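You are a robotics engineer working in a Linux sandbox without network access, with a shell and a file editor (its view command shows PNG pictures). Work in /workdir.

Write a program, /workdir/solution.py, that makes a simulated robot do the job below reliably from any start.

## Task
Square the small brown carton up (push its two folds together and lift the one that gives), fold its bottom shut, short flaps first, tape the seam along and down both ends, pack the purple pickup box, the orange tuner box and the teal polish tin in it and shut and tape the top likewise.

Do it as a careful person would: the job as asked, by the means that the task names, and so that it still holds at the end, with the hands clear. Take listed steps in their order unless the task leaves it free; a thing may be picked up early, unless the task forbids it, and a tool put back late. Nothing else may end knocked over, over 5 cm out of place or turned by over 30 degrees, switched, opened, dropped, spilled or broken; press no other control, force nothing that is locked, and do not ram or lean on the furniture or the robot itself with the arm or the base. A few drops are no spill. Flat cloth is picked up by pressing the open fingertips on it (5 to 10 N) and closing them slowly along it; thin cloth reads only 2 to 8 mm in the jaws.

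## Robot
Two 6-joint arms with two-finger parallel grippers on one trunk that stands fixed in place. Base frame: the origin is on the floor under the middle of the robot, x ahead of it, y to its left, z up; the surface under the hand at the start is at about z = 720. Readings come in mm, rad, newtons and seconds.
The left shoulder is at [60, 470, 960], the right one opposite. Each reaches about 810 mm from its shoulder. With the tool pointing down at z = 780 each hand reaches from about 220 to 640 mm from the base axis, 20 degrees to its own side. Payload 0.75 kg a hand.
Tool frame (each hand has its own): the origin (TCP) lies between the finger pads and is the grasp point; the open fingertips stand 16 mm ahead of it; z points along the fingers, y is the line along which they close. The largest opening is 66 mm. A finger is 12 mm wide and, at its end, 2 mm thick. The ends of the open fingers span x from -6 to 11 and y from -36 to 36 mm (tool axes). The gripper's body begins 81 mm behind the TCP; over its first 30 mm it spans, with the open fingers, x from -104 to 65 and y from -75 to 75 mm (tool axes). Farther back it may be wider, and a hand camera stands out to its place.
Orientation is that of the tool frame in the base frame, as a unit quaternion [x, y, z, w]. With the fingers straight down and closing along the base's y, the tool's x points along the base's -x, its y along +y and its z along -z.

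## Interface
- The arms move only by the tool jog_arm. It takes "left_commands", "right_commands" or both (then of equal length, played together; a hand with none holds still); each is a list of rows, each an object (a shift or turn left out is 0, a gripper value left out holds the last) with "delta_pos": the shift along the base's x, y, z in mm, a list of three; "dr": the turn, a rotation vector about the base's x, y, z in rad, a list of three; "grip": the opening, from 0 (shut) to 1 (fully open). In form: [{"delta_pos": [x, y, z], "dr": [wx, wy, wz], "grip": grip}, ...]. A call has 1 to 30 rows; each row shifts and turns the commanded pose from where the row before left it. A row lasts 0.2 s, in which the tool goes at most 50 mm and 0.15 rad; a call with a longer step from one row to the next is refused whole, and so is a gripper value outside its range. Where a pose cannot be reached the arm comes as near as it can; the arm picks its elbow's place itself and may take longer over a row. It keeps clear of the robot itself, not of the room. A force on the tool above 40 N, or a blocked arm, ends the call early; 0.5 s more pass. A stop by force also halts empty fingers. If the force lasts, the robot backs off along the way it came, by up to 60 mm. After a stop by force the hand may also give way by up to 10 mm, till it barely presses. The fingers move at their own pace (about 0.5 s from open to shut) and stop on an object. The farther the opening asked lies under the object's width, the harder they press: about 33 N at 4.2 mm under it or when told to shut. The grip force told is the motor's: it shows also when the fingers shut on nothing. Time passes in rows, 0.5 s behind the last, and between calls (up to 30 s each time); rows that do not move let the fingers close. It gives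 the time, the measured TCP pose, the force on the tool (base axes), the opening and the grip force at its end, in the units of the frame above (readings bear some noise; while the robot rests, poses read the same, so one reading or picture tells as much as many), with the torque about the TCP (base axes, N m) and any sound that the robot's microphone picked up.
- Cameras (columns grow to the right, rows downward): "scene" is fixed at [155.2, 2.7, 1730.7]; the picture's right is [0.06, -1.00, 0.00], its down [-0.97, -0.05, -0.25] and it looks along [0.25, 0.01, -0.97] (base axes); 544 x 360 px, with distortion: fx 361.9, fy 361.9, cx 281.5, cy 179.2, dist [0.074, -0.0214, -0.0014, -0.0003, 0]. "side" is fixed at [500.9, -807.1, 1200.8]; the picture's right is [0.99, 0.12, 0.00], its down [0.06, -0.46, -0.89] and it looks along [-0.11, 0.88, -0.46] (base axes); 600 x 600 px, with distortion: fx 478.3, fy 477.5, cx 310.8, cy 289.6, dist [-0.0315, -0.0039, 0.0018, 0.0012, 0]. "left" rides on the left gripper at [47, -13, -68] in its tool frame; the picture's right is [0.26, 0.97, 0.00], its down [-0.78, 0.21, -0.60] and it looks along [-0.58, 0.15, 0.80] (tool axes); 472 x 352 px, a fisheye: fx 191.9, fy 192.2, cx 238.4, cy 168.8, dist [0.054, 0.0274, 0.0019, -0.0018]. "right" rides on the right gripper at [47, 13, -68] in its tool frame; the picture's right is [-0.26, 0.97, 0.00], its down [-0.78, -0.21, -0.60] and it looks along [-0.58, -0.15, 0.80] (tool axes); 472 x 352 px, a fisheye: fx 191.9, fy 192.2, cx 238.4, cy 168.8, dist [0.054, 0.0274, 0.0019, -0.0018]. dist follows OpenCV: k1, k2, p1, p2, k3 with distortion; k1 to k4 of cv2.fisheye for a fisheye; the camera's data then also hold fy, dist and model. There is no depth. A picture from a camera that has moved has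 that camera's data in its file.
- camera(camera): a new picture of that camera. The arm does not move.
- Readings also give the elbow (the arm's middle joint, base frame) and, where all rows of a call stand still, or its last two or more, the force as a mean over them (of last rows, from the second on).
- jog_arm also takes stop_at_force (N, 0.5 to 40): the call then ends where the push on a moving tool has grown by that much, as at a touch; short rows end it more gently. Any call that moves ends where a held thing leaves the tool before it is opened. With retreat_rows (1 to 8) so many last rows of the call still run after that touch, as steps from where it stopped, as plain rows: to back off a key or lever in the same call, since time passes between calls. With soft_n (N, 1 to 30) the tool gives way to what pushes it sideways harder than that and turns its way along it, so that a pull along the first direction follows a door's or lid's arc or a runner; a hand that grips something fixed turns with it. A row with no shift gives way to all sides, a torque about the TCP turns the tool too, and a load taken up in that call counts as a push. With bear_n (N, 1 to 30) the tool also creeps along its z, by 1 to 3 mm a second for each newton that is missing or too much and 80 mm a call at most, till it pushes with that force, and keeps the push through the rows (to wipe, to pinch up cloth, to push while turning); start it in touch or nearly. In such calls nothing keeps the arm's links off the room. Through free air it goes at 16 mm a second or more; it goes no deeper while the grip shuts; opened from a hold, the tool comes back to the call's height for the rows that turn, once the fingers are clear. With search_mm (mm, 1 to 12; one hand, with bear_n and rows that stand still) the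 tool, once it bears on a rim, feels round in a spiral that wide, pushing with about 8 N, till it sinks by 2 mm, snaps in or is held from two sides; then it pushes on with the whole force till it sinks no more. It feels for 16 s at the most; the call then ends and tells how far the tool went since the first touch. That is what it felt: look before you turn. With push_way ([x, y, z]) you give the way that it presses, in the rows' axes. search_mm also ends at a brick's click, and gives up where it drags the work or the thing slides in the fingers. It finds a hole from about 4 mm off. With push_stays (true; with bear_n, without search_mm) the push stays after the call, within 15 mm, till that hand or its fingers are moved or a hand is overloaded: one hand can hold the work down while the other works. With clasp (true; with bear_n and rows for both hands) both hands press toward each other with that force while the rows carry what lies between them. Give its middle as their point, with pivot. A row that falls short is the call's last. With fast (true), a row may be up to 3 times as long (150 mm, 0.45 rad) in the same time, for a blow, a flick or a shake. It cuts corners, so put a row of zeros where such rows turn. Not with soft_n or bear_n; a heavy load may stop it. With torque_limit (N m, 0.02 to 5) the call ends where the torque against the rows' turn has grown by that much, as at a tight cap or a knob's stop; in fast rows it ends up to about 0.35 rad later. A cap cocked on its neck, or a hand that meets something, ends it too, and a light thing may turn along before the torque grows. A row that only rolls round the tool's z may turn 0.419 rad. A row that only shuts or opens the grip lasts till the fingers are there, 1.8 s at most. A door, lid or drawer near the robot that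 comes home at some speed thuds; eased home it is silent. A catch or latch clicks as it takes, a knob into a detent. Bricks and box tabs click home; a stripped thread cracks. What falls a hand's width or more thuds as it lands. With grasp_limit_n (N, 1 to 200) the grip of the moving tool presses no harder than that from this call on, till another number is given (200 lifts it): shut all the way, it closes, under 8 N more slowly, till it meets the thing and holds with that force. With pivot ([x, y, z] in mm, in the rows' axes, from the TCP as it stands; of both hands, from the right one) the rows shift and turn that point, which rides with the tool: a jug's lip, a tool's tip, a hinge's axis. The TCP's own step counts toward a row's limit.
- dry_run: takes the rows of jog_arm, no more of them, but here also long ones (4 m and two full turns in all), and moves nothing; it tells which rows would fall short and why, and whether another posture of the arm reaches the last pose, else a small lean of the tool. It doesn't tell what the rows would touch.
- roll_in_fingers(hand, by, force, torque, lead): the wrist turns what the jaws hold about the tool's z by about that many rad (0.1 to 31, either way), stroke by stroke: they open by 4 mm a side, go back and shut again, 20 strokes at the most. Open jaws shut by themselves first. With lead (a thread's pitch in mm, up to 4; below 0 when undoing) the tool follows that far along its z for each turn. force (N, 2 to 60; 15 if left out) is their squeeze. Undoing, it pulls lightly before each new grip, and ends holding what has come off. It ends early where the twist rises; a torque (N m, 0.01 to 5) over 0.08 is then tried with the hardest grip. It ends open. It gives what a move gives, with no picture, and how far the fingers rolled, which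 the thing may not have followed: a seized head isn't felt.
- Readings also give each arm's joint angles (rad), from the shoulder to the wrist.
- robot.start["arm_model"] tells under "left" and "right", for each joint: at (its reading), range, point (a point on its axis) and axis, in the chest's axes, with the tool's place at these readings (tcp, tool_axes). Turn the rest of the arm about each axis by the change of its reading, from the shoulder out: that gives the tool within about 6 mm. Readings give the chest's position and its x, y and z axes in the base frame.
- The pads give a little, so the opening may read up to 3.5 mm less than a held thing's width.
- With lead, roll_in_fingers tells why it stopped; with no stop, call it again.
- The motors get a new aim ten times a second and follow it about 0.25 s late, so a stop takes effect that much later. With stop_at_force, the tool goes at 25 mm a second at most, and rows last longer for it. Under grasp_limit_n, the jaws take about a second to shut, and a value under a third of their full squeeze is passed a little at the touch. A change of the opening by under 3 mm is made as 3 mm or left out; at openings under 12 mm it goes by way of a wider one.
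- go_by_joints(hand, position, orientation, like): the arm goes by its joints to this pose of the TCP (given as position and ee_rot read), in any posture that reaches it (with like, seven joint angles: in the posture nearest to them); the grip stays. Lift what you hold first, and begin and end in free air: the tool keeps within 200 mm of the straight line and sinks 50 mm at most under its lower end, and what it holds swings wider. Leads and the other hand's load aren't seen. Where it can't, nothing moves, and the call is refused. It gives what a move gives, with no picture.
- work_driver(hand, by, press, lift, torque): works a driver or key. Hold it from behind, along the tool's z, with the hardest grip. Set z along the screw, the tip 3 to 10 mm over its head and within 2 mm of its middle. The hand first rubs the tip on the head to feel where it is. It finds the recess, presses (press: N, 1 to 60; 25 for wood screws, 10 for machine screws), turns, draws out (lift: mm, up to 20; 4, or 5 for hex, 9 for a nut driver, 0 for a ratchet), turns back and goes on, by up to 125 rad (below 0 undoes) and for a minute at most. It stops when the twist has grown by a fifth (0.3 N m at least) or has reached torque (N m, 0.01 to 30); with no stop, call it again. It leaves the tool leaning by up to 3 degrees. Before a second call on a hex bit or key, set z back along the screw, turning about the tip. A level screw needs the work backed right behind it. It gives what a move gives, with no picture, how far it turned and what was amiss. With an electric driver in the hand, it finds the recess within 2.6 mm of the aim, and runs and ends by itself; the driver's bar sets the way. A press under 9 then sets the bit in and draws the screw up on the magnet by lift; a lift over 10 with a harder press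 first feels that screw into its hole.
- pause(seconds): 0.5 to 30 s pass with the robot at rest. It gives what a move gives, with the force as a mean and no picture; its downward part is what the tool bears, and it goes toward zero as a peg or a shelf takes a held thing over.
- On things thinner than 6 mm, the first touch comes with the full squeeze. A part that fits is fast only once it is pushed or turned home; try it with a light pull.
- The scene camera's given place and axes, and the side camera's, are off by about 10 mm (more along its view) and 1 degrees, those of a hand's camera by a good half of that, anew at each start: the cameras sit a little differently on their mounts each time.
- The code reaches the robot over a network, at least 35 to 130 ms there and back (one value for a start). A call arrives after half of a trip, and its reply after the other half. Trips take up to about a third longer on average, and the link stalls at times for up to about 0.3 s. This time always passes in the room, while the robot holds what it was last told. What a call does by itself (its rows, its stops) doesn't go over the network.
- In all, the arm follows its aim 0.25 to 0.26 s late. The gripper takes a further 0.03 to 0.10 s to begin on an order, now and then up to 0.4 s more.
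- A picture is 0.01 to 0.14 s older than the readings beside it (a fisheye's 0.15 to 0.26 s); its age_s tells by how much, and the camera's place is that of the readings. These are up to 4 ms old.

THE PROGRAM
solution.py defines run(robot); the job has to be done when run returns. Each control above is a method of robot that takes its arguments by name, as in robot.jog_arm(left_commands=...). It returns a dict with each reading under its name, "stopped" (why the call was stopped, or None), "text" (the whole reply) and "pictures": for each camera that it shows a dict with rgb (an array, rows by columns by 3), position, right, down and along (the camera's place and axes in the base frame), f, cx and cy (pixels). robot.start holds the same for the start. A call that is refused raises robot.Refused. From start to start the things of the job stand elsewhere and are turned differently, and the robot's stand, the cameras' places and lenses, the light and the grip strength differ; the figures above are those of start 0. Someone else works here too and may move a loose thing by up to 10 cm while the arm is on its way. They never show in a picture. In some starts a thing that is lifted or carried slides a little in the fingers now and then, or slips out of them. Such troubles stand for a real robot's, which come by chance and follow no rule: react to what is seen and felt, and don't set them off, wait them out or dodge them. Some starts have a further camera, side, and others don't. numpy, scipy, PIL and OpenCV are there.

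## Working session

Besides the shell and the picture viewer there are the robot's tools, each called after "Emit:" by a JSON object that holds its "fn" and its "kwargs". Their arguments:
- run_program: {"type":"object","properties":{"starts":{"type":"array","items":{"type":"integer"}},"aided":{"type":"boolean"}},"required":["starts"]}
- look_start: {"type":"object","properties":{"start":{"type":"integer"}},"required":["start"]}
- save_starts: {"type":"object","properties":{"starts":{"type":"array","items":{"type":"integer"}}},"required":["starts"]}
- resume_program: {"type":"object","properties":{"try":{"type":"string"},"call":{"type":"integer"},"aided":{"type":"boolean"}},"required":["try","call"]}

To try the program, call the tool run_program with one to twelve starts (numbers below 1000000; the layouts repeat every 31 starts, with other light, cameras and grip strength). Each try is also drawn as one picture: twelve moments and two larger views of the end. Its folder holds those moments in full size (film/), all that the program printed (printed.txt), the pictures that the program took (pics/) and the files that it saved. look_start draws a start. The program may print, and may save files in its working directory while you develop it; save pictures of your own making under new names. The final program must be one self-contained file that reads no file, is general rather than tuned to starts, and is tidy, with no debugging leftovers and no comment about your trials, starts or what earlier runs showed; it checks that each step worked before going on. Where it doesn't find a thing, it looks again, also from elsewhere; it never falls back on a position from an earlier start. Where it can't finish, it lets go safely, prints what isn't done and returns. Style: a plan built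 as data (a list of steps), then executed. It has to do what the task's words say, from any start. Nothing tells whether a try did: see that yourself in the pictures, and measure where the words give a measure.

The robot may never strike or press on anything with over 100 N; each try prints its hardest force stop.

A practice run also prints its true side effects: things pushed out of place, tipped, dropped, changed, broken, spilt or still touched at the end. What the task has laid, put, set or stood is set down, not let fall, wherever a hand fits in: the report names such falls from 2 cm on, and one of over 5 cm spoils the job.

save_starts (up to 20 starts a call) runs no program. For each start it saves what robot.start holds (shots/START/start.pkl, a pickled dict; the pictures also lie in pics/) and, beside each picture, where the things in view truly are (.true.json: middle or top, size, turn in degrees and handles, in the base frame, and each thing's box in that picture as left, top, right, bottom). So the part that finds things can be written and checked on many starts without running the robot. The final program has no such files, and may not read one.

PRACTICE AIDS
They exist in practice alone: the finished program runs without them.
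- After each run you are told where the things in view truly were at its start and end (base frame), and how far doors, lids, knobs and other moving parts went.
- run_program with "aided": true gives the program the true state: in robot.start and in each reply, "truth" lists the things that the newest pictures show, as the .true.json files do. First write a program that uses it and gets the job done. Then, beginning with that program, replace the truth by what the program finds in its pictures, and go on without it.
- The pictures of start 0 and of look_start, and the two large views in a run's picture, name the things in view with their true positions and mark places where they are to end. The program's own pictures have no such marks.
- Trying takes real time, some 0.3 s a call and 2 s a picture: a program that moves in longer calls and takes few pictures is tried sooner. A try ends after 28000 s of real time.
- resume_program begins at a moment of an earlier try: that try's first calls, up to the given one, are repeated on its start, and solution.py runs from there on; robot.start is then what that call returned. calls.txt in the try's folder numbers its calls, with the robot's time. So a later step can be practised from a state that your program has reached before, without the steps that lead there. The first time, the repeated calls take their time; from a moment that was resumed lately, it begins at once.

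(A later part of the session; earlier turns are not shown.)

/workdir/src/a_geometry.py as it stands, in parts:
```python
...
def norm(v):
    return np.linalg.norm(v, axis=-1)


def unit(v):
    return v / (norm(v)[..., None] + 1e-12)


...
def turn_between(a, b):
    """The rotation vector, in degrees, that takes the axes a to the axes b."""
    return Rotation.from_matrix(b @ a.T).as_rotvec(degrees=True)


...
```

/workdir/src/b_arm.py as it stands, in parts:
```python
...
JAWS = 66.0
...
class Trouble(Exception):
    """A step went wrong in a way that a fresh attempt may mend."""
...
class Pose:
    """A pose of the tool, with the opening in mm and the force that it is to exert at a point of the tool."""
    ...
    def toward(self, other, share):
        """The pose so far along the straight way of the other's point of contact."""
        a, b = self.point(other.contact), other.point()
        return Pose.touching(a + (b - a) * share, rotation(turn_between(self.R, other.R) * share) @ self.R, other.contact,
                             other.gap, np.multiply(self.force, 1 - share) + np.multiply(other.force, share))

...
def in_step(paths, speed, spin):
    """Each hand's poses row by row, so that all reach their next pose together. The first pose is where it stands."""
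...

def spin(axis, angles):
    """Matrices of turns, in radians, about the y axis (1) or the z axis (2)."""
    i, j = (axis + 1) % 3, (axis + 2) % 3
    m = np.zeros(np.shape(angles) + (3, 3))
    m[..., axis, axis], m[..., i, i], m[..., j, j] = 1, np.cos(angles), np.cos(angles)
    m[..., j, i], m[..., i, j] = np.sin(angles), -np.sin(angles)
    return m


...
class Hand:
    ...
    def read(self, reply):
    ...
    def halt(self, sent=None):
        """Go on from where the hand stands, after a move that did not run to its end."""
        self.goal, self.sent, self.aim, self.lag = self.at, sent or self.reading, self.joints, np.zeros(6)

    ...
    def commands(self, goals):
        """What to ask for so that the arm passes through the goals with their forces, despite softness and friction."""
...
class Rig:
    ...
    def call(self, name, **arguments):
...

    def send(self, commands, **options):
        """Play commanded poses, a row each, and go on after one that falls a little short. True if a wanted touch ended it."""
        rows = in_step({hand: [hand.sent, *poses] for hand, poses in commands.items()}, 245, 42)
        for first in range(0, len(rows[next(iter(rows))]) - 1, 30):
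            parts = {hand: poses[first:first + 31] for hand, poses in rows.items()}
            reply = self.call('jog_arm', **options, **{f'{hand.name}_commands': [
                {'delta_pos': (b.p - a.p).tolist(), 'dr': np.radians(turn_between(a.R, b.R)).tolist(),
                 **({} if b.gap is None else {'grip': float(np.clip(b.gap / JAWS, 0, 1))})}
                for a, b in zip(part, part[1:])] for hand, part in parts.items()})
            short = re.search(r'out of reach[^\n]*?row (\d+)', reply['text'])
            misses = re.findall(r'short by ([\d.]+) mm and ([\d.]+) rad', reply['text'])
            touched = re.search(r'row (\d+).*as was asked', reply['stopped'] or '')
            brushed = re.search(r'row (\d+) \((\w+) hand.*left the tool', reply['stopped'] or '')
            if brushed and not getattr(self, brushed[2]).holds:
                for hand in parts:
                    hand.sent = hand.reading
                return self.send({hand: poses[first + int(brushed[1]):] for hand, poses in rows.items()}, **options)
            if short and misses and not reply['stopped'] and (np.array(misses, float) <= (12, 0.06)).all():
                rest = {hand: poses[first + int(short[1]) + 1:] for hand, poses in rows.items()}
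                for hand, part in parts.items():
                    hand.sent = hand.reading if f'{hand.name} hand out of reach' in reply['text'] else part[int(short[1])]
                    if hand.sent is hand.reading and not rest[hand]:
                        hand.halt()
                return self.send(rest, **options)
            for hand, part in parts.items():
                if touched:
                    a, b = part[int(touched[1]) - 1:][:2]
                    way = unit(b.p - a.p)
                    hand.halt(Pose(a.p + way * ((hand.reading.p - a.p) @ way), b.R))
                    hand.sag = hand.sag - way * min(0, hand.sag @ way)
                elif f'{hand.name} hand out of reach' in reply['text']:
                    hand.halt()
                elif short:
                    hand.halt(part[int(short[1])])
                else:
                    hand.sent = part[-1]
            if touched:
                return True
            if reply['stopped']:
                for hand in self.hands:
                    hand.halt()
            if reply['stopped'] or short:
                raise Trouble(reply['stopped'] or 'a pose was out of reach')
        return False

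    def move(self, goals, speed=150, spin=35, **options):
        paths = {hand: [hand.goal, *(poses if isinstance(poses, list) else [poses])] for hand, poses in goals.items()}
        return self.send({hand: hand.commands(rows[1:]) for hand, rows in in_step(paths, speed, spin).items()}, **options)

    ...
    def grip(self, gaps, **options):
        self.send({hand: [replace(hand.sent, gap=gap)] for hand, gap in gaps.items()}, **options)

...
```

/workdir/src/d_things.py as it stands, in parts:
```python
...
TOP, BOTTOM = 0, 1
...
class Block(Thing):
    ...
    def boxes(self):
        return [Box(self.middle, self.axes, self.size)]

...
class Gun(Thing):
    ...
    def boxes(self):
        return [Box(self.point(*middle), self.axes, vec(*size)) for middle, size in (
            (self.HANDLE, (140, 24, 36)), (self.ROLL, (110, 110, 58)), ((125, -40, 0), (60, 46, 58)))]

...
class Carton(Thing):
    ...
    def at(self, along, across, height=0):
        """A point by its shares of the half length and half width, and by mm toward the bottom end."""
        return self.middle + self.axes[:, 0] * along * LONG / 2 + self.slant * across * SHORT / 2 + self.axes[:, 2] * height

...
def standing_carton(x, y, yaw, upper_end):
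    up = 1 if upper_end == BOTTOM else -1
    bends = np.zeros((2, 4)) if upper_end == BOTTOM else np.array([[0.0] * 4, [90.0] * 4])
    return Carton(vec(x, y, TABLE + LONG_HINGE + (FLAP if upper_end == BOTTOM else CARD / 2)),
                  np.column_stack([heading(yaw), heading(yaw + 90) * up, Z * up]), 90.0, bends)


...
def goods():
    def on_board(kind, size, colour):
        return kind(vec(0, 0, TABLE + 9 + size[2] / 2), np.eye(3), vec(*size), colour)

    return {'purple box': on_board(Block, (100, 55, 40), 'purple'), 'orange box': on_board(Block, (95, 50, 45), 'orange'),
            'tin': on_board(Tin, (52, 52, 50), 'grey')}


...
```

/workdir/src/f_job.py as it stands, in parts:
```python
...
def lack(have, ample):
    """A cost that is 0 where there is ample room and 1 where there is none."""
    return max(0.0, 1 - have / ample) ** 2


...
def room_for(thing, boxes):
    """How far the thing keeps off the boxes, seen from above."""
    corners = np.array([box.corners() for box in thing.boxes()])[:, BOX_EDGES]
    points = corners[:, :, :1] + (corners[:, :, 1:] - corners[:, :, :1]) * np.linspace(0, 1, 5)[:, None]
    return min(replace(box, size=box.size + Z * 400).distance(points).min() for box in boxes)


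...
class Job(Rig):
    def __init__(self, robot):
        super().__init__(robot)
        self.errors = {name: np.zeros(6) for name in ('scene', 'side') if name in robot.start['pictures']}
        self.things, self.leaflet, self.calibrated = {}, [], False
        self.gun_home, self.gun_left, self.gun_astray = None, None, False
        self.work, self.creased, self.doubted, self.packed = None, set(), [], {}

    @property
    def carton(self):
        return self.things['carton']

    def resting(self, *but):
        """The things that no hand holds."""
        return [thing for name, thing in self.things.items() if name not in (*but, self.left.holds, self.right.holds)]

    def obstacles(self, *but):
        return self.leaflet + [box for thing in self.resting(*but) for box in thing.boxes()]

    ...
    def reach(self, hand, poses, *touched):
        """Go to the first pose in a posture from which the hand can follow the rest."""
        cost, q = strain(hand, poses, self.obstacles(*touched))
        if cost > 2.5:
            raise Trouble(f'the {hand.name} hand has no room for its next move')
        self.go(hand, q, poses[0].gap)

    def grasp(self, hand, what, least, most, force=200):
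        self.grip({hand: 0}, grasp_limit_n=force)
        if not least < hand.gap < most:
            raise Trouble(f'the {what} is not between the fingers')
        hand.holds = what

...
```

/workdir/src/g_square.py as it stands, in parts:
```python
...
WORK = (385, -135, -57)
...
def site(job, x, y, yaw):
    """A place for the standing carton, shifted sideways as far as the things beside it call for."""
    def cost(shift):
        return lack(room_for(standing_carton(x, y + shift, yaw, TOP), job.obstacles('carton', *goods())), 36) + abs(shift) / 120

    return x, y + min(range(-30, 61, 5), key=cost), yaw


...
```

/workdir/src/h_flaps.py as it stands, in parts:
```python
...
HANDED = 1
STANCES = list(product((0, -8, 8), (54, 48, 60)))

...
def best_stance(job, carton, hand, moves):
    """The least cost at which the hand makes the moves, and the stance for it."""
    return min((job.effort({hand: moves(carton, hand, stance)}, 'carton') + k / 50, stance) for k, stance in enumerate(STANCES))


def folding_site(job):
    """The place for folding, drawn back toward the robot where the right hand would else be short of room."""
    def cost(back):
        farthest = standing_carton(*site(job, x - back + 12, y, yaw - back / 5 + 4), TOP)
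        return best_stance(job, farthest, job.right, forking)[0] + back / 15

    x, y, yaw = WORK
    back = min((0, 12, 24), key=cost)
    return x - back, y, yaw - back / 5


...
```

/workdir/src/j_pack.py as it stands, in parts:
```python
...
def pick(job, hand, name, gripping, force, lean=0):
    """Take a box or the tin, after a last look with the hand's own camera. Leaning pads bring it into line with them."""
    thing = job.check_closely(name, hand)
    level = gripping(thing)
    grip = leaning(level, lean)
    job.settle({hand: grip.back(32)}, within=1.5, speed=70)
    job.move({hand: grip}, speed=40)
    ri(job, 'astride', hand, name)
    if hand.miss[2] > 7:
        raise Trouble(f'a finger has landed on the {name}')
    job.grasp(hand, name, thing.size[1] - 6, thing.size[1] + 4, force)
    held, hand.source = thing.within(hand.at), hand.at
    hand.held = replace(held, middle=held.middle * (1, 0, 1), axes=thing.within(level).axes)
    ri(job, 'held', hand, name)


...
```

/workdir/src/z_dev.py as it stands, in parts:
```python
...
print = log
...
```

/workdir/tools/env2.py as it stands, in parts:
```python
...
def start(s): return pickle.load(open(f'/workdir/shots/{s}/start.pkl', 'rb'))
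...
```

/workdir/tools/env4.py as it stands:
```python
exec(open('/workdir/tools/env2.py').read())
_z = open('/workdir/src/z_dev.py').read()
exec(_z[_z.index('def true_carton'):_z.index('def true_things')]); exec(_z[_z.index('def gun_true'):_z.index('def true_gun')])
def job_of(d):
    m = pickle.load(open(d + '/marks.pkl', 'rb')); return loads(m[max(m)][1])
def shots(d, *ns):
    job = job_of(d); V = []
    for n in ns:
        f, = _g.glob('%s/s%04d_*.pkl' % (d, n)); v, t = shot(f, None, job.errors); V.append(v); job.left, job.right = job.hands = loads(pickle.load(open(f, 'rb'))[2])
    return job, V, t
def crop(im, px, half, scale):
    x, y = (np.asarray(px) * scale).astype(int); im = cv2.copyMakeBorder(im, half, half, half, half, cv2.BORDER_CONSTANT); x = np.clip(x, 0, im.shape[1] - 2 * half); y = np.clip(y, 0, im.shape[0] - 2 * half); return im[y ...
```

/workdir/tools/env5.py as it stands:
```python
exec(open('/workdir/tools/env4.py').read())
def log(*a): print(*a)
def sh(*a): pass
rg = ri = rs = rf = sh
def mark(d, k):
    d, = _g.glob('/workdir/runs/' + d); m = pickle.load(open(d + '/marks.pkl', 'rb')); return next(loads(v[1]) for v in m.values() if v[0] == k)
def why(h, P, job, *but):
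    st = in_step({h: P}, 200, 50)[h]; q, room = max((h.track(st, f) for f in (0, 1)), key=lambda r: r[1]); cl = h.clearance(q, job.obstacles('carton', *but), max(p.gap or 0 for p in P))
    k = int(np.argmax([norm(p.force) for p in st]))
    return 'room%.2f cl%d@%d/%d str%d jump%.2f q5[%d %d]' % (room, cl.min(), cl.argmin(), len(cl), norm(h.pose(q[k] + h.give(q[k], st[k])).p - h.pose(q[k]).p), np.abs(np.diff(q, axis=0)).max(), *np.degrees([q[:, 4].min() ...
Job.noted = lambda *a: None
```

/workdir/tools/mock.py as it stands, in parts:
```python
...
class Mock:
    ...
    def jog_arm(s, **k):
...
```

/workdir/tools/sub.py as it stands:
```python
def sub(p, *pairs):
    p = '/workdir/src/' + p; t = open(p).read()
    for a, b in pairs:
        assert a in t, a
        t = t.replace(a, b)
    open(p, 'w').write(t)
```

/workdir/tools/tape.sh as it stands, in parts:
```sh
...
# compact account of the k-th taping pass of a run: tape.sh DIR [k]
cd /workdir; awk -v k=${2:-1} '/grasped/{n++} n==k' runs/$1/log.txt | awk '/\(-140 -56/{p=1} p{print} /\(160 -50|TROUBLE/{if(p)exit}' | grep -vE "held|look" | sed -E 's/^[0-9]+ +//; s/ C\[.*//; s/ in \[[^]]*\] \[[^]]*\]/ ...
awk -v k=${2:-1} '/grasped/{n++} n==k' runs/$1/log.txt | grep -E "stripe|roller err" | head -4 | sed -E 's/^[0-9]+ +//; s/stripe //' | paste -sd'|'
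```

```bash
cd /workdir; cat > tools/t_x.py <<'E'
exec(open('/workdir/tools/env5.py').read())
seen = {}
for d in sorted(_g.glob('/workdir/runs/09[234579]_start*')):
    try: mark(d.split('/')[-1], 11); seen[int(d.split('start')[-1]) % 31] = d.split('/')[-1]
    except Exception: pass
for lay, d in sorted(seen.items()):
    job = mark(d, 11); out = []
    for place in ((385, -135, -57), (397, -135, -68)):
        x, y, yaw = site(job, *place); c = standing_carton(x, y, yaw, TOP)
        out.append('y%d ' % y + ' '.join('%s %d' % (n[:5], room_for(c, t.boxes())) for n, t in job.things.items() if n != 'carton'))
    print(lay, d, out)
E
OMP_NUM_THREADS=1 python3 tools/t_x.py
```

```text
0 093_start93 ['y-135 board 113 purpl -16 orang -12 tin -8 gun 216', 'y-135 board 92 purpl -26 orang -19 tin -14 gun 219']
1 094_start125 ['y-135 board 68 purpl -8 orang -15 tin -4 gun 257', 'y-135 board 77 purpl -19 orang -23 tin -2 gun 262']
2 093_start95 ['y-135 board 205 purpl -19 orang -13 tin -4 gun 170', 'y-135 board 177 purpl -26 orang -21 tin -9 gun 176']
3 099_start3041 ['y-145 board 30 gun 178', 'y-145 board 28 gun 184']
4 095_start128 ['y-135 board 150 gun 122', 'y-135 board 155 gun 129']
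5 097_start3012 ['y-135 board 33 gun 229', 'y-135 board 46 gun 233']
6 097_start3013 ['y-135 board 200 gun 48', 'y-135 board 204 gun 54']
7 097_start3014 ['y-135 board 214 gun 66', 'y-135 board 198 gun 71']
8 094_start132 ['y-135 board 94 purpl -13 orang -12 tin -3 gun 213', 'y-135 board 76 purpl -24 orang -19 tin -4 gun 217']
9 099_start3047 ['y-135 board 50 gun 124', 'y-135 board 39 gun 130']
10 099_start3048 ['y-135 board 109 gun 125', 'y-135 board 96 gun 132']
11 099_start3049 ['y-135 board 167 gun 97', 'y-135 board 164 gun 103']
12 099_start3050 ['y-135 board 62 gun 130', 'y-135 board 70 gun 132']
13 094_start137 ['y-135 board 97 purpl -14 orang -15 tin -3 gun 189', 'y-135 board 90 purpl -24 orang -23 tin -8 gun 194']
14 099_start3021 ['y-135 board 32 gun 179', 'y-135 board 32 gun 185']
15 099_start3022 ['y-135 board 56 gun 132', 'y-135 board 51 gun 139']
16 097_start3023 ['y-135 board 141 gun 144', 'y-135 board 144 gun 149']
17 097_start3024 ['y-135 board 77 gun 188', 'y-135 board 90 gun 195']
18 093_start111 ['y-135 board 129 purpl -3 orang -19 tin 0 gun 160', 'y-135 board 125 purpl -14 orang -23 tin -6 gun 166']
19 099_start3057 ['y-135 board 113 gun 77', 'y-135 board 103 gun 85']
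20 093_start113 ['y-135 board 194 purpl -14 orang -17 tin -7 gun 158', 'y-135 board 174 purpl -25 orang -24 tin -12 gun 156']
21 099_start3059 ['y-145 board 30 gun 159', 'y-140 board 29 gun 165']
22 093_start115 ['y-135 board 194 purpl -8 orang -19 tin -5 gun 145', 'y-135 board 167 purpl -19 orang -23 tin -10 gun 152']
23 099_start3061 ['y-165 board 25 gun 169', 'y-165 board -7 gun 176']
24 092_start117 ['y-135 board 72 purpl -13 orang -16 tin -14 gun 146', 'y-135 board 65 purpl -23 orang -23 tin -14 gun 150']
25 093_start118 ['y-135 board 96 purpl -18 orang -19 tin -11 gun 201', 'y-135 board 94 purpl -26 orang -23 tin -16 gun 207']
26 094_start150 ['y-135 board 39 purpl -6 orang -15 tin -5 gun 169', 'y-135 board 28 purpl -11 orang -20 tin -10 gun 174']
27 095_start151 ['y-135 board 139 gun 169', 'y-135 board 125 gun 167']
28 099_start3035 ['y-135 board 62 gun 167', 'y-135 board 49 gun 172']
29 099_start3036 ['y-135 board 93 gun 123', 'y-135 board 94 gun 131']
30 094_start123 ['y-135 board 78 purpl -11 orang -9 tin -2 gun 229', 'y-135 board 86 purpl -22 orang -17 tin -1 gun 233']
```

```bash
cd /workdir; cat > solution.py <<'E'
import re
import numpy as np
def run(robot):
    def jog(hand, rows):
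        r = robot.jog_arm(**{hand + '_commands': [{'delta_pos': list(map(float, d)), 'dr': list(map(float, w))} for d, w in rows]})
        return r
    def cycle(hand, d, w, n, label, times=4):
        d, w = np.array(d, float), np.array(w, float)
        for k in range(times):
            r = jog(hand, [(d, w)] * n)
            m = re.search(r'out of reach[^\n]*?row (\d+)[^\n]*', r['text'])
            rows = int(m[1]) if m else n
            print(label, 'out', np.round(r[hand + '_position'], 1), m[0] if m else None, r['stopped'])
            r = jog(hand, [(-d, -w)] * rows)
            print(label, '   back', np.round(r[hand + '_position'], 1), np.round(r[hand + '_ee_rot'], 3))
    z = np.zeros(3)
    print(robot.start['left_position'], robot.start['right_position'])
    jog('left', [((20, 0, 0), z)] * 3); r = jog('left', [((-20, 0, 0), z)] * 3); print('ref', r['left_position'])
    cycle('left', (15, 0, 0), z, 30, 'far')
    r = jog('right', [((0, 0, -30), z)] * 5); print('ref', r['right_position'])
    cycle('right', (-12, 0, 0), z, 25, 'body')
E
cp solution.py dev/test_oor.py
```

```text
(no output)
```

Emit:
{"fn": "run_program", "kwargs": {"starts": [0], "aided": true}}

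```text
start 0: the program ran to its end; ended at 76 s after 19 calls; force stops 0; side effects: none; picture: runs/100_start0/film.png
truly, at the start (base frame, mm): small brown carton middle [357.0, -93.0, 722.0], turned -82.0 degrees; purple pickup box middle [366.0, 298.0, 749.0], turned 46.0 degrees; small brown carton inside top [313.0, -99.0, 793.0], turned -82.0 degrees; orange tuner box middle [431.0, 228.0, 751.0], turned 39.0 degrees; teal polish tin middle [496.0, 158.0, 754.0], turned 43.0 degrees; small brown carton left wall middle [352.0, -58.0, 728.0], turned to 2.0 degrees (shut 90.0, open 0.0); order board middle [431.0, 228.0, 724.0], turned 43.0 degrees; small brown carton left bottom flap middle [270.0, -70.0, 728.0], turned to 0.0 degrees (shut 90.0, open 0.0); small brown carton front bottom flap middle [271.0, -105.0, 722.0], turned to 0.0 degrees (shut 90.0, open 0.0); small brown carton left top flap middle [433.0, -46.0, 728.0], turned to 0.0 degrees (shut 90.0, open 0.0); small brown carton front top flap middle [442.0, -80.0, 722.0], turned to 0.0 degrees (shut 90.0, open 0.0); small brown carton back wall middle [377.0, -231.0, 731.0], turned to 178.0 degrees (shut 90.0, open 0.0); small brown carton back bottom flap middle [291.0, -243.0, 731.0], turned to 0.0 degrees (shut 90.0, open 0.0); small brown carton back top flap middle [462.0, -219.0, 731.0], turned to 0.0 degrees (shut 90.0, open 0.0); small brown carton right wall middle [382.0, -266.0, 724.0], turned to 2.0 degrees (shut 90.0, open 0.0); small brown carton right bottom flap middle [300.0, -278.0, 724.0], turned to -0.0 degrees (shut 90.0, open 0.0)
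truly, at the end (base frame, mm): small brown carton middle [357.0, -93.0, 722.0], turned -82.0 degrees; purple pickup box middle [366.0, 298.0, 749.0], turned 46.0 degrees; small brown carton inside top [313.0, -99.0, 793.0], turned -82.0 degrees; orange tuner box middle [431.0, 228.0, 751.0], turned 39.0 degrees; teal polish tin middle [496.0, 158.0, 754.0], turned 43.0 degrees; small brown carton left wall middle [352.0, -58.0, 728.0], turned to 2.0 degrees (shut 90.0, open 0.0); small brown carton left bottom flap middle [270.0, -70.0, 728.0], turned to 0.0 degrees (shut 90.0, open 0.0); small brown carton front bottom flap middle [271.0, -105.0, 722.0], turned to 0.0 degrees (shut 90.0, open 0.0); small brown carton left top flap middle [433.0, -46.0, 728.0], turned to 0.0 degrees (shut 90.0, open 0.0); small brown carton front top flap middle [442.0, -80.0, 722.0], turned to 0.0 degrees (shut 90.0, open 0.0); small brown carton back wall middle [377.0, -231.0, 731.0], turned to 178.0 degrees (shut 90.0, open 0.0); small brown carton back bottom flap middle [291.0, -243.0, 731.0], turned to 0.0 degrees (shut 90.0, open 0.0); small brown carton back top flap middle [462.0, -219.0, 731.0], turned to 0.0 degrees (shut 90.0, open 0.0); small brown carton right wall middle [382.0, -266.0, 724.0], turned to 2.0 degrees (shut 90.0, open 0.0); small brown carton right bottom flap middle [300.0, -278.0, 724.0], turned to -0.0 degrees (shut 90.0, open 0.0); small brown carton right top flap middle [463.0, -254.0, 724.0], turned to -0.0 degrees (shut 90.0, open 0.0)
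truly, parts that move: small brown carton left wall turns from 90 (shut) to 0 (open) degrees: 2 at the start, 2 to 2 on the way, 2 at the end; small brown carton left bottom flap turns from 90 (shut) to 0 (open) degrees: 0 at the start, 0 to 0 on the way, 0 at the end; small brown carton front bottom flap turns from 90 (shut) to 0 (open) degrees: 0 at the start, 0 to 0 on the way, 0 at the end; small brown carton left top flap turns from 90 (shut) to 0 (open) degrees: 0 at the start, 0 to 0 on the way, 0 at the end; small brown carton front top flap turns from 90 (shut) to 0 (open) degrees: 0 at the start, 0 to 0 on the way, 0 at the end; small brown carton back wall turns from 90 (shut) to 0 (open) degrees: 178 at the start, 178 to 178 on the way, 178 at the end; small brown carton back bottom flap turns from 90 (shut) to 0 (open) degrees: 0 at the start, 0 to 0 on the way, 0 at the end; small brown carton back top flap turns from 90 (shut) to 0 (open) degrees: 0 at the start, 0 to 0 on the way, 0 at the end
[356.4, 218.0, 1037.9] [336.4, -104.3, 1045.1]
ref [359.5, 217.1, 1032.9]
far out [ 532.2  216.  1036.2] out of reach, approached as far as the arm can: row 12 (row 12: the arm is stretched; short by 4.0 mm and 0.0 rad) None
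far    back [ 353.8  217.4 1033.4] [ 0.001  1.     0.01  -0.01 ]
far out [ 532.8  217.4 1036.5] out of reach, approached as far as the arm can: row 13 (row 13: the arm is stretched; short by 15.0 mm and 0.0 rad) None
far    back [ 339.7  219.1 1033.5] [ 0.001  1.     0.01  -0.009]
far out [ 533.4  216.9 1035.3] out of reach, approached as far as the arm can: row 14 (row 14: the arm is stretched; short by 14.0 mm and 0.0 rad) None
far    back [ 326.5  219.2 1033.7] [ 0.001  1.     0.01  -0.009]
far out [ 534.4  219.7 1035.1] out of reach, approached as far as the arm can: row 15 (row 15: the arm is stretched; short by 14.0 mm and 0.0 rad) None
far    back [ 312.4  218.9 1034.9] [ 0.001  1.     0.009 -0.008]
ref [335.1, -104.8, 902.0]
body out [  36.2 -106.2  895. ] None None
body    back [ 332.3 -106.8  897.2] [-0.002  1.    -0.004 -0.002]
body out [  36.9 -106.7  895.1] None None
body    back [ 333.6 -107.4  897.5] [-0.002  1.    -0.003 -0.003]
body out [  36.9 -107.9  894.4] None None
body    back [ 333.4 -108.7  897.7] [-0.002  1.    -0.004 -0.002]
body out [  36.2 -107.4  894.9] None None
body    back [ 333.6 -107.7  896.9] [-0.002  1.    -0.003 -0.003]
```

```bash
cd /workdir; cat > solution.py <<'E'
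import re
import numpy as np
def run(robot):
    def jog(rows, label, grip=0.0):
        r = robot.jog_arm(left_commands=[{'delta_pos': list(map(float, d)), 'dr': list(map(float, w)), 'grip': grip} for d, w in rows])
        m = re.search(r'out of reach[^\n]*?row (\d+)[^\n]*', r['text'])
        print(label, np.round(r['left_position'], 1), np.round(r['left_ft_force'], 1), np.round(r['left_joint angles'], 2), m[0] if m else None, r['stopped'])
        return int(m[1]) if m else len(rows)
    z = np.zeros(3)
    jog([((-3, 27, 0), z)] * 10, 'aside')
    jog([((0, 0, -28), z)] * 10, 'low')
    jog([((0, 0, -3), z)] * 10, 'pressed')
    jog([(z, z)] * 3, 'still')
    jog([((0, 0, 3), z)] * 10, 'up again')
    jog([((0, 0, -3), z)] * 10, 'pressed')
    n = jog([(z, (0, 0, 0.14))] * 30, 'rolled')
    jog([(z, z)] * 3, 'still')
    jog([(z, (0, 0, -0.14))] * (n - 1), 'rolled back')
    jog([((0, 0, 3), z)] * 10, 'up again')
    jog([((0, 0, -3), z)] * 10, 'pressed')
    n = jog([((-7, 0, 0), z)] * 30, 'to body')
    jog([(z, z)] * 3, 'still')
    jog([((7, 0, 0), z)] * (n - 1), 'back')
    jog([((0, 0, 3), z)] * 10, 'up again')
E
cp solution.py dev/test_oor2.py
```

```text
(no output)
```

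Emit:
{"fn": "run_program", "kwargs": {"starts": [0], "aided": true}}

```text
start 0: the program ran to its end; ended at 42 s after 15 calls; force stops 0; side effects: none; picture: runs/101_start0/film.png
truly, at the start (base frame, mm): small brown carton middle [357.0, -93.0, 722.0], turned -82.0 degrees; purple pickup box middle [366.0, 298.0, 749.0], turned 46.0 degrees; small brown carton inside top [313.0, -99.0, 793.0], turned -82.0 degrees; orange tuner box middle [431.0, 228.0, 751.0], turned 39.0 degrees; teal polish tin middle [496.0, 158.0, 754.0], turned 43.0 degrees; small brown carton left wall middle [352.0, -58.0, 728.0], turned to 2.0 degrees (shut 90.0, open 0.0); order board middle [431.0, 228.0, 724.0], turned 43.0 degrees; small brown carton left bottom flap middle [270.0, -70.0, 728.0], turned to 0.0 degrees (shut 90.0, open 0.0); small brown carton front bottom flap middle [271.0, -105.0, 722.0], turned to 0.0 degrees (shut 90.0, open 0.0); small brown carton left top flap middle [433.0, -46.0, 728.0], turned to 0.0 degrees (shut 90.0, open 0.0); small brown carton front top flap middle [442.0, -80.0, 722.0], turned to 0.0 degrees (shut 90.0, open 0.0); small brown carton back wall middle [377.0, -231.0, 731.0], turned to 178.0 degrees (shut 90.0, open 0.0); small brown carton back bottom flap middle [291.0, -243.0, 731.0], turned to 0.0 degrees (shut 90.0, open 0.0); small brown carton back top flap middle [462.0, -219.0, 731.0], turned to 0.0 degrees (shut 90.0, open 0.0); small brown carton right wall middle [382.0, -266.0, 724.0], turned to 2.0 degrees (shut 90.0, open 0.0); small brown carton right bottom flap middle [300.0, -278.0, 724.0], turned to -0.0 degrees (shut 90.0, open 0.0)
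truly, at the end (base frame, mm): small brown carton middle [357.0, -93.0, 722.0], turned -82.0 degrees; purple pickup box middle [366.0, 298.0, 749.0], turned 46.0 degrees; small brown carton inside top [313.0, -99.0, 793.0], turned -82.0 degrees; orange tuner box middle [431.0, 228.0, 751.0], turned 39.0 degrees; teal polish tin middle [496.0, 158.0, 754.0], turned 43.0 degrees; order board middle [431.0, 228.0, 724.0], turned 43.0 degrees; small brown carton left wall middle [352.0, -58.0, 728.0], turned to 2.0 degrees (shut 90.0, open 0.0); small brown carton left bottom flap middle [270.0, -70.0, 728.0], turned to 0.0 degrees (shut 90.0, open 0.0); small brown carton front bottom flap middle [271.0, -105.0, 722.0], turned to 0.0 degrees (shut 90.0, open 0.0); small brown carton left top flap middle [433.0, -46.0, 728.0], turned to 0.0 degrees (shut 90.0, open 0.0); small brown carton front top flap middle [442.0, -80.0, 722.0], turned to 0.0 degrees (shut 90.0, open 0.0); small brown carton back wall middle [377.0, -231.0, 731.0], turned to 178.0 degrees (shut 90.0, open 0.0); small brown carton back bottom flap middle [291.0, -243.0, 731.0], turned to 0.0 degrees (shut 90.0, open 0.0); small brown carton back top flap middle [462.0, -219.0, 731.0], turned to 0.0 degrees (shut 90.0, open 0.0); small brown carton right wall middle [382.0, -266.0, 724.0], turned to 2.0 degrees (shut 90.0, open 0.0); small brown carton right bottom flap middle [300.0, -278.0, 724.0], turned to -0.0 degrees (shut 90.0, open 0.0)
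truly, parts that move: small brown carton left wall turns from 90 (shut) to 0 (open) degrees: 2 at the start, 2 to 2 on the way, 2 at the end; small brown carton left bottom flap turns from 90 (shut) to 0 (open) degrees: 0 at the start, 0 to 0 on the way, 0 at the end; small brown carton front bottom flap turns from 90 (shut) to 0 (open) degrees: 0 at the start, 0 to 0 on the way, 0 at the end; small brown carton left top flap turns from 90 (shut) to 0 (open) degrees: 0 at the start, 0 to 0 on the way, 0 at the end; small brown carton front top flap turns from 90 (shut) to 0 (open) degrees: 0 at the start, 0 to 0 on the way, 0 at the end; small brown carton back wall turns from 90 (shut) to 0 (open) degrees: 178 at the start, 178 to 178 on the way, 178 at the end; small brown carton back bottom flap turns from 90 (shut) to 0 (open) degrees: 0 at the start, 0 to 0 on the way, 0 at the end; small brown carton back top flap turns from 90 (shut) to 0 (open) degrees: 0 at the start, 0 to 0 on the way, 0 at the end
aside [ 328.4  487.3 1038.6] [3.  0.3 0.5] [-0.07 -0.28  0.    1.94  0.    1.5  -0.07] None None
low [326.7 487.1 764.7] [1.3 0.6 0.2] [-0.07  0.26  0.    2.42  0.    0.46 -0.08] None None
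pressed [324.2 486.8 732.7] [-0.4  0.4  0.6] [-0.07  0.38  0.    2.42  0.01  0.34 -0.08] None None
still [324.3 486.8 732.7] [-0.6  0.5  1.1] [-0.07  0.38  0.    2.42  0.01  0.34 -0.08] None None
up again [323.3 487.  758.2] [ 2.1  0.1 -3.3] [-0.07  0.29  0.    2.42  0.    0.45 -0.08] None None
pressed [323.9 487.4 733.3] [ 0.1 -0.2  1.2] [-0.07  0.38  0.    2.42  0.01  0.35 -0.08] None None
rolled [324.4 488.6 732.6] [-0.9  0.   1.2] [-0.09  0.39  0.    2.42  0.06  0.34  3.04] out of reach, approached as far as the arm can: row 24 (row 24: joint 6 at its end (1 is at the shoulder); short by 2.0 mm and 0.14 rad) None
still [324.4 488.6 732.6] [-0.1 -0.2  0.9] [-0.09  0.39  0.    2.42  0.06  0.34  3.04] None None
rolled back [325.2 490.1 732. ] [ 1.  -0.4  0.6] [-0.06  0.39  0.    2.42 -0.06  0.34 -0.  ] None None
up again [323.8 490.1 758.4] [ 2.2  0.3 -3.1] [-0.06  0.29  0.    2.42 -0.05  0.45 -0.02] None None
pressed [323.8 489.8 733.5] [-0.8 -0.6  1.6] [-0.06  0.38  0.    2.42 -0.06  0.35 -0.01] None None
to body [241.8 488.5 731.6] [ 2.3  0.9 -3.3] [-0.08  0.3   0.    2.71 -0.15  0.14  0.06] out of reach, approached as far as the arm can: row 13 (row 13: the arm would meet the robot's body; short by 7.0 mm and 0.0 rad) None
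still [241.6 488.5 731.6] [ 0.9 -0.4 -1.9] [-0.08  0.3   0.    2.71 -0.15  0.14  0.06] None None
back [322.9 490.3 732. ] [-1.8 -0.2  0.2] [-0.06  0.39  0.    2.43 -0.07  0.34 -0.  ] None None
up again [322.6 490.4 756.9] [ 1.3 -0.6 -2.4] [-0.06  0.29  0.    2.42 -0.05  0.44 -0.02] None None
```

```bash
cd /workdir; cat runs/0[6-9]*_start*/log.txt 2>/dev/null | grep -a "out of reach" | grep -a "^[0-9]* *!" | sed -E 's/^[0-9]+ +//; s/[0-9]+(\.[0-9]+)?/N/g' | sort | uniq -c | sort -rn | cut -c1-260 | head -30; cat runs/09*_start*/log.txt | grep -a "out of reach" | grep -ac "^[0-9]* *!"
```

```text
     18 ! right hand out of reach, approached as far as the arm can: row N (row N: joint N at its end (N is at the shoulder); short by N mm and N rad)
     18 ! left hand out of reach, approached as far as the arm can: row N (row N: the arm would meet the robot's body; short by N mm and N rad)
     12 ! right hand out of reach, approached as far as the arm can: row N (row N: the arm would meet the robot's body; short by N mm and N rad)
     11 ! left hand out of reach, approached as far as the arm can: row N (row N: joint N at its end (N is at the shoulder); short by N mm and N rad)
      4 ! left hand out of reach, approached as far as the arm can: row N (row N: the arm can't take that pose from this posture; short by N mm and N rad)
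      3 ! right hand out of reach, approached as far as the arm can: row N (row N: the arm is stretched; short by N mm and N rad)
      2 ! right hand out of reach, approached as far as the arm can: row N (row N: the arm can't take that pose from this posture; short by N mm and N rad)
      2 ! right hand out of reach, approached as far as the arm can: row N (row N: joint N, N at its end (N is at the shoulder); short by N mm and N rad)
      2 ! left hand out of reach, approached as far as the arm can: row N (row N: the arm is stretched; short by N mm and N rad)
31
```

```bash
cd /workdir; grep -aH "out of reach" runs/09[3-9]*_start*/log.txt | grep -a ":[0-9]* *!" | grep -av "robot's body" | sed -E 's/approached as far as the arm can//' | cut -c6-170 | head -50
```

```text
093_start116/log.txt:79  ! left hand out of reach, : row 1 (row 1: joint 2 at its end (1 is at the shoulder); short by 8.0 mm and 0.0 rad)
093_start116/log.txt:107  ! left hand out of reach, : row 2 (row 2: joint 2 at its end (1 is at the shoulder); short by 14.0 mm and 0.0 rad)
093_start116/log.txt:486  ! left hand out of reach, : row 11 (row 11: the arm is stretched; short by 7.0 mm and 0.0 rad)
093_start96/log.txt:386  ! left hand out of reach, : row 1 (row 1: joint 2 at its end (1 is at the shoulder); short by 6.0 mm and 0.017 rad)
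094_start110/log.txt:912  ! right hand out of reach, : row 1 (row 1: joint 5 at its end (1 is at the shoulder); short by 19.0 mm and 0.087 rad)
094_start116/log.txt:78  ! left hand out of reach, : row 2 (row 2: joint 2 at its end (1 is at the shoulder); short by 8.0 mm and 0.017 rad)
094_start116/log.txt:79  ! left hand out of reach, : row 11 (row 11: joint 2 at its end (1 is at the shoulder); short by 7.0 mm and 0.035 rad)
094_start116/log.txt:80  ! left hand out of reach, : row 1 (row 1: joint 2 at its end (1 is at the shoulder); short by 12.0 mm and 0.07 rad)
094_start96/log.txt:548  ! left hand out of reach, : row 2 (row 2: joint 2 at its end (1 is at the shoulder); short by 4.0 mm and 0.017 rad)
094_start96/log.txt:550  ! left hand out of reach, : row 1 (row 1: joint 2 at its end (1 is at the shoulder); short by 11.0 mm and 0.017 rad)
094_start96/log.txt:617  ! left hand out of reach, : row 1 (row 1: joint 2 at its end (1 is at the shoulder); short by 7.0 mm and 0.035 rad)
097_start3017/log.txt:734  ! left hand out of reach, : row 1 (row 1: the arm can't take that pose from this posture; short by 4.0 mm and 0.0 rad)
```

```bash
cd /workdir; cat tools/sub.py; python3 - <<'E'
exec(open('/workdir/tools/sub.py').read())
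s = open('/workdir/src/b_arm.py').read()
a = s.index('    def send(self, commands, **options):'); b = s.index('    def move(self, goals, speed=150')
new = '''    def send(self, commands, **options):
        """Play commanded poses, a row each. True if a wanted touch has ended them."""
        rows = in_step({hand: [hand.sent, *poses] for hand, poses in commands.items()}, 245, 42)
        for first in range(0, len(rows[next(iter(rows))]) - 1, 30):
            reply = self.call('jog_arm', **options, **{
                f'{hand.name}_commands': jog_rows(poses[first:first + 31]) for hand, poses in rows.items()})
            stopped = reply['stopped'] or ''
            touched = re.search(r'row (\\d+).*as was asked', stopped)
            brushed = re.search(r'row (\\d+) \\((\\w+) hand.*left the tool', stopped)
            shorts = re.findall(r'(\\w+) hand out of reach.*?row (\\d+).*?short by (\\S+) mm and (\\S+) rad', reply['text'])
            if touched:
                for hand, poses in rows.items():
                    hand.touch_between(*poses[first + int(touched[1]) - 1:][:2])
                return True
            if brushed and not getattr(self, brushed[2]).holds:
                for hand in rows:
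                    hand.sent = hand.reading
                return self.send({hand: poses[first + int(brushed[1]):] for hand, poses in rows.items()}, **options)
            if stopped:
                for hand in self.hands:
                    hand.halt()
                raise Trouble(stopped)
            if shorts:
                rest = {hand: poses[first + int(shorts[0][1]) - 1:] for hand, poses in rows.items()}
                missing = {getattr(self, name): (float(mm), np.degrees(float(rad))) for name, _, mm, rad in shorts}
                return self.fall_short(rest, missing, options)
            for hand, poses in rows.items():
                hand.sent = poses[first:first + 31][-1]
        return False

    def fall_short(self, rows, missing, options):
        """The way to the second pose has ended so many mm and degrees early. Go on with the rest, if that is little."""
        for hand, (start, end, *rest) in rows.items():
            mm, degrees = missing.get(hand, (0, 0))
            whole = norm(end.p - start.p) + 2 * norm(turn_between(start.R, end.R))
            hand.sent = end.toward(start, min(1, (mm + 2 * degrees) / max(whole, 1)))
            if hand in missing and not rest:
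                hand.goal = replace(hand.goal, p=hand.at.p, R=hand.at.R)
        if any(mm > 12 or degrees > 3.5 for mm, degrees in missing.values()):
            for hand in rows:
                hand.halt(hand.sent)
            raise Trouble('a pose was out of reach')
        return self.send({hand: poses[2:] for hand, poses in rows.items()}, **options)

'''
open('/workdir/src/b_arm.py', 'w').write(s[:a] + new + s[b:])
sub('b_arm.py',
('''def spin(axis, angles):''', '''def jog_rows(poses):
    return [{'delta_pos': (b.p - a.p).tolist(), 'dr': np.radians(turn_between(a.R, b.R)).tolist(),
             **({} if b.gap is None else {'grip': float(np.clip(b.gap / JAWS, 0, 1))})} for a, b in zip(poses, poses[1:])]


def spin(axis, angles):'''),
('''    @property
    def miss(self):''', '''    def touch_between(self, start, end):
        """Go on from a touch on the way between two commanded poses."""
        way = unit(end.p - start.p)
        self.halt(Pose(start.p + way * ((self.reading.p - start.p) @ way), end.R))
        self.sag = self.sag - way * min(0, self.sag @ way)

    @property
    def miss(self):'''))
sub('f_job.py',
('''        self.grip({hand: 0}, grasp_limit_n=force)
        if not least < hand.gap < most:
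            raise Trouble(f'the {what} is not between the fingers')''',
'''        """Shut the fingers. If they do not find a thing of the right width, open them again before the hand moves."""
        opening = hand.gap
        self.grip({hand: 0}, grasp_limit_n=force)
        if not least < hand.gap < most:
            if not hand.holds:
                self.grip({hand: opening})
            raise Trouble(f'the {what} is not between the fingers')'''))
sub('j_pack.py',
("job.grasp(hand, name, thing.size[1] - 6, thing.size[1] + 4, force)", "job.grasp(hand, name, thing.size[1] - 6, thing.size[1] + 4 + abs(lean) / 3, force)"))
sub('h_flaps.py',
('''    """The place for folding, drawn back toward the robot where the right hand would else be short of room."""
    def cost(back):
        farthest = standing_carton(*site(job, x - back + 12, y, yaw - back / 5 + 4), TOP)
        return best_stance(job, farthest, job.right, forking)[0] + back / 15

    x, y, yaw = WORK
    back = min((0, 12, 24), key=cost)
    return x - back, y, yaw - back / 5
''', '''    """The first place for folding at which the carton has room, and the right hand too if it stands a little farther."""
    def cost(place):
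        x, y, yaw = place
        room = room_for(standing_carton(*site(job, x, y, yaw), TOP), job.obstacles('carton', *goods()))
        farther = standing_carton(*site(job, x + 12, y, yaw + 4), TOP)
        return best_stance(job, farther, job.right, forking)[0] + 3 * lack(room, 22) + 0.8 * places.index(place)

    places = FOLDING[job.carton.upper_end]
    return min(places, key=cost)
'''),
('''STANCES = list(''', '''FOLDING = {BOTTOM: [WORK, (373, -135, -59), (361, -135, -62)], TOP: [(397, -135, -68), (392, -135, -62), WORK]}
STANCES = list('''))
E
grep -n "HANDED" src/*.py; grep -n "^BOTTOM\|^TOP\|TOP, BOTTOM\|BOTTOM, TOP" src/*.py
cat > tools/t_x.py <<'E'
exec(open('/workdir/tools/env5.py').read())
seen = {}
for d in sorted(_g.glob('/workdir/runs/09[234579]_start*')):
    try: mark(d.split('/')[-1], 11); seen[int(d.split('start')[-1]) % 31] = d.split('/')[-1]
    except Exception: pass
for lay, d in sorted(seen.items()):
    out = []
    for k in (3, 11):
        job = mark(d, k)
        if k == 11:
            for n in goods(): job.things.pop(n, None)
        p = folding_site(job); c = standing_carton(*site(job, *p), job.carton.upper_end)
        out.append((p, site(job, *p)[1], round(room_for(c, job.obstacles('carton'))), [(round(float(a), 2), b) for a, b in (best_stance(job, c, h, forking) for h in job.hands)]))
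    print(lay, d, *out)
E
echo "RETRY=1" > dev/x.py; ./mk.sh; OMP_NUM_THREADS=1 python3 tools/t_x.py
```

```text
def sub(p, *pairs):
    p = '/workdir/src/' + p; t = open(p).read()
    for a, b in pairs:
        assert a in t, a
        t = t.replace(a, b)
    open(p, 'w').write(t)
src/h_flaps.py:6:HANDED = 1
src/h_flaps.py:53:    inward = np.cross(Z, along) * HANDED
src/d_things.py:8:TOP, BOTTOM = 0, 1
0 093_start93 ((385, -135, -57), -135, 114, [(0.16, (8, 48)), (0.43, (-8, 48))]) ((397, -135, -68), -135, 93, [(0.06, (-8, 54)), (0.02, (0, 54))])
1 094_start125 ((385, -135, -57), -135, 69, [(0.16, (8, 48)), (0.23, (-8, 48))]) ((397, -135, -68), -135, 78, [(0.06, (-8, 54)), (0.02, (0, 54))])
2 093_start95 ((385, -135, -57), -135, 184, [(0.16, (8, 48)), (0.25, (-8, 48))]) ((397, -135, -68), -135, 176, [(0.06, (-8, 54)), (0.02, (0, 54))])
3 099_start3041 ((385, -135, -57), -145, 31, [(0.14, (8, 48)), (0.44, (-8, 48))]) ((397, -135, -68), -145, 29, [(0.06, (-8, 54)), (0.02, (0, 54))])
4 095_start128 ((385, -135, -57), -135, 121, [(0.16, (8, 48)), (0.46, (-8, 48))]) ((397, -135, -68), -135, 130, [(0.06, (-8, 54)), (0.02, (0, 54))])
5 097_start3012 ((385, -135, -57), -135, 33, [(0.16, (8, 48)), (0.35, (-8, 48))]) ((397, -135, -68), -135, 46, [(0.06, (-8, 54)), (0.02, (0, 54))])
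6 097_start3013 ((385, -135, -57), -135, 127, [(0.16, (8, 48)), (0.22, (-8, 48))]) ((397, -135, -68), -135, 55, [(0.06, (-8, 54)), (0.05, (0, 48))])
7 097_start3014 ((385, -135, -57), -135, 68, [(0.16, (8, 48)), (0.3, (-8, 48))]) ((397, -135, -68), -135, 71, [(0.06, (-8, 54)), (0.04, (0, 54))])
8 094_start132 ((385, -135, -57), -135, 95, [(0.16, (8, 48)), (0.26, (-8, 48))]) ((397, -135, -68), -135, 77, [(0.06, (-8, 54)), (0.02, (0, 54))])
9 099_start3047 ((385, -135, -57), -135, 50, [(0.16, (8, 48)), (0.61, (-8, 48))]) ((397, -135, -68), -135, 40, [(0.06, (-8, 54)), (0.02, (0, 54))])
10 099_start3048 ((385, -135, -57), -135, 110, [(0.16, (8, 48)), (0.56, (-8, 48))]) ((397, -135, -68), -135, 96, [(0.06, (-8, 54)), (0.02, (0, 54))])
11 099_start3049 ((385, -135, -57), -135, 132, [(0.16, (8, 48)), (0.32, (-8, 48))]) ((397, -135, -68), -135, 104, [(0.06, (-8, 54)), (0.02, (0, 54))])
12 099_start3050 ((385, -135, -57), -135, 63, [(0.16, (8, 48)), (0.59, (-8, 48))]) ((397, -135, -68), -135, 70, [(0.06, (-8, 54)), (0.02, (0, 54))])
13 094_start137 ((385, -135, -57), -135, 98, [(0.16, (8, 48)), (0.28, (-8, 48))]) ((397, -135, -68), -135, 90, [(0.06, (-8, 54)), (0.02, (0, 54))])
14 099_start3021 ((385, -135, -57), -135, 32, [(0.16, (8, 48)), (0.45, (-8, 48))]) ((397, -135, -68), -135, 33, [(0.06, (-8, 54)), (0.02, (0, 54))])
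15 099_start3022 ((385, -135, -57), -135, 56, [(0.16, (8, 48)), (0.73, (-8, 48))]) ((397, -135, -68), -135, 51, [(0.06, (-8, 54)), (0.03, (0, 54))])
16 097_start3023 ((385, -135, -57), -135, 141, [(0.16, (8, 48)), (0.68, (-8, 48))]) ((397, -135, -68), -135, 144, [(0.06, (-8, 54)), (0.02, (0, 54))])
17 097_start3024 ((373, -135, -59), -135, 74, [(0.17, (8, 48)), (0.11, (-8, 48))]) ((397, -135, -68), -135, 82, [(0.06, (-8, 54)), (0.04, (0, 48))])
18 093_start111 ((385, -135, -57), -135, 129, [(0.16, (8, 48)), (0.44, (-8, 48))]) ((397, -135, -68), -135, 126, [(0.06, (-8, 54)), (0.02, (0, 54))])
19 099_start3057 ((385, -135, -57), -135, 113, [(0.16, (8, 48)), (0.48, (-8, 48))]) ((397, -135, -68), -135, 85, [(0.06, (-8, 54)), (0.03, (0, 54))])
20 093_start113 ((385, -135, -57), -135, 136, [(0.16, (8, 48)), (0.41, (-8, 48))]) ((397, -135, -68), -135, 157, [(0.06, (-8, 54)), (0.02, (0, 54))])
21 099_start3059 ((385, -135, -57), -145, 31, [(0.14, (8, 48)), (0.47, (-8, 48))]) ((397, -135, -68), -140, 29, [(0.06, (-8, 54)), (0.02, (0, 54))])
22 093_start115 ((385, -135, -57), -135, 151, [(0.16, (8, 48)), (0.28, (-8, 48))]) ((397, -135, -68), -135, 152, [(0.06, (-8, 54)), (0.02, (0, 54))])
23 099_start3061 ((385, -135, -57), -165, 26, [(0.02, (0, 48)), (0.64, (-8, 48))]) ((392, -135, -62), -165, 9, [(0.31, (-8, 60)), (0.08, (-8, 54))])
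24 092_start117 ((385, -135, -57), -135, 73, [(0.16, (8, 48)), (0.41, (-8, 48))]) ((397, -135, -68), -135, 66, [(0.06, (-8, 54)), (0.02, (0, 54))])
25 093_start118 ((385, -135, -57), -135, 97, [(0.16, (8, 48)), (0.53, (-8, 48))]) ((397, -135, -68), -135, 94, [(0.06, (-8, 54)), (0.02, (0, 54))])
26 094_start150 ((385, -135, -57), -135, 39, [(0.16, (8, 48)), (0.45, (-8, 48))]) ((397, -135, -68), -135, 28, [(0.06, (-8, 54)), (0.02, (0, 54))])
27 095_start151 ((385, -135, -57), -135, 140, [(0.16, (8, 48)), (0.18, (-8, 48))]) ((397, -135, -68), -135, 125, [(0.06, (-8, 54)), (0.02, (0, 54))])
28 099_start3035 ((385, -135, -57), -135, 63, [(0.16, (8, 48)), (0.36, (-8, 48))]) ((397, -135, -68), -135, 49, [(0.06, (-8, 54)), (0.02, (0, 54))])
29 099_start3036 ((385, -135, -57), -135, 94, [(0.16, (8, 48)), (0.22, (-8, 48))]) ((397, -135, -68), -135, 95, [(0.06, (-8, 54)), (0.02, (0, 54))])
30 094_start123 ((385, -135, -57), -135, 78, [(0.16, (8, 48)), (0.59, (-8, 48))]) ((397, -135, -68), -135, 86, [(0.06, (-8, 54)), (0.02, (0, 54))])
```

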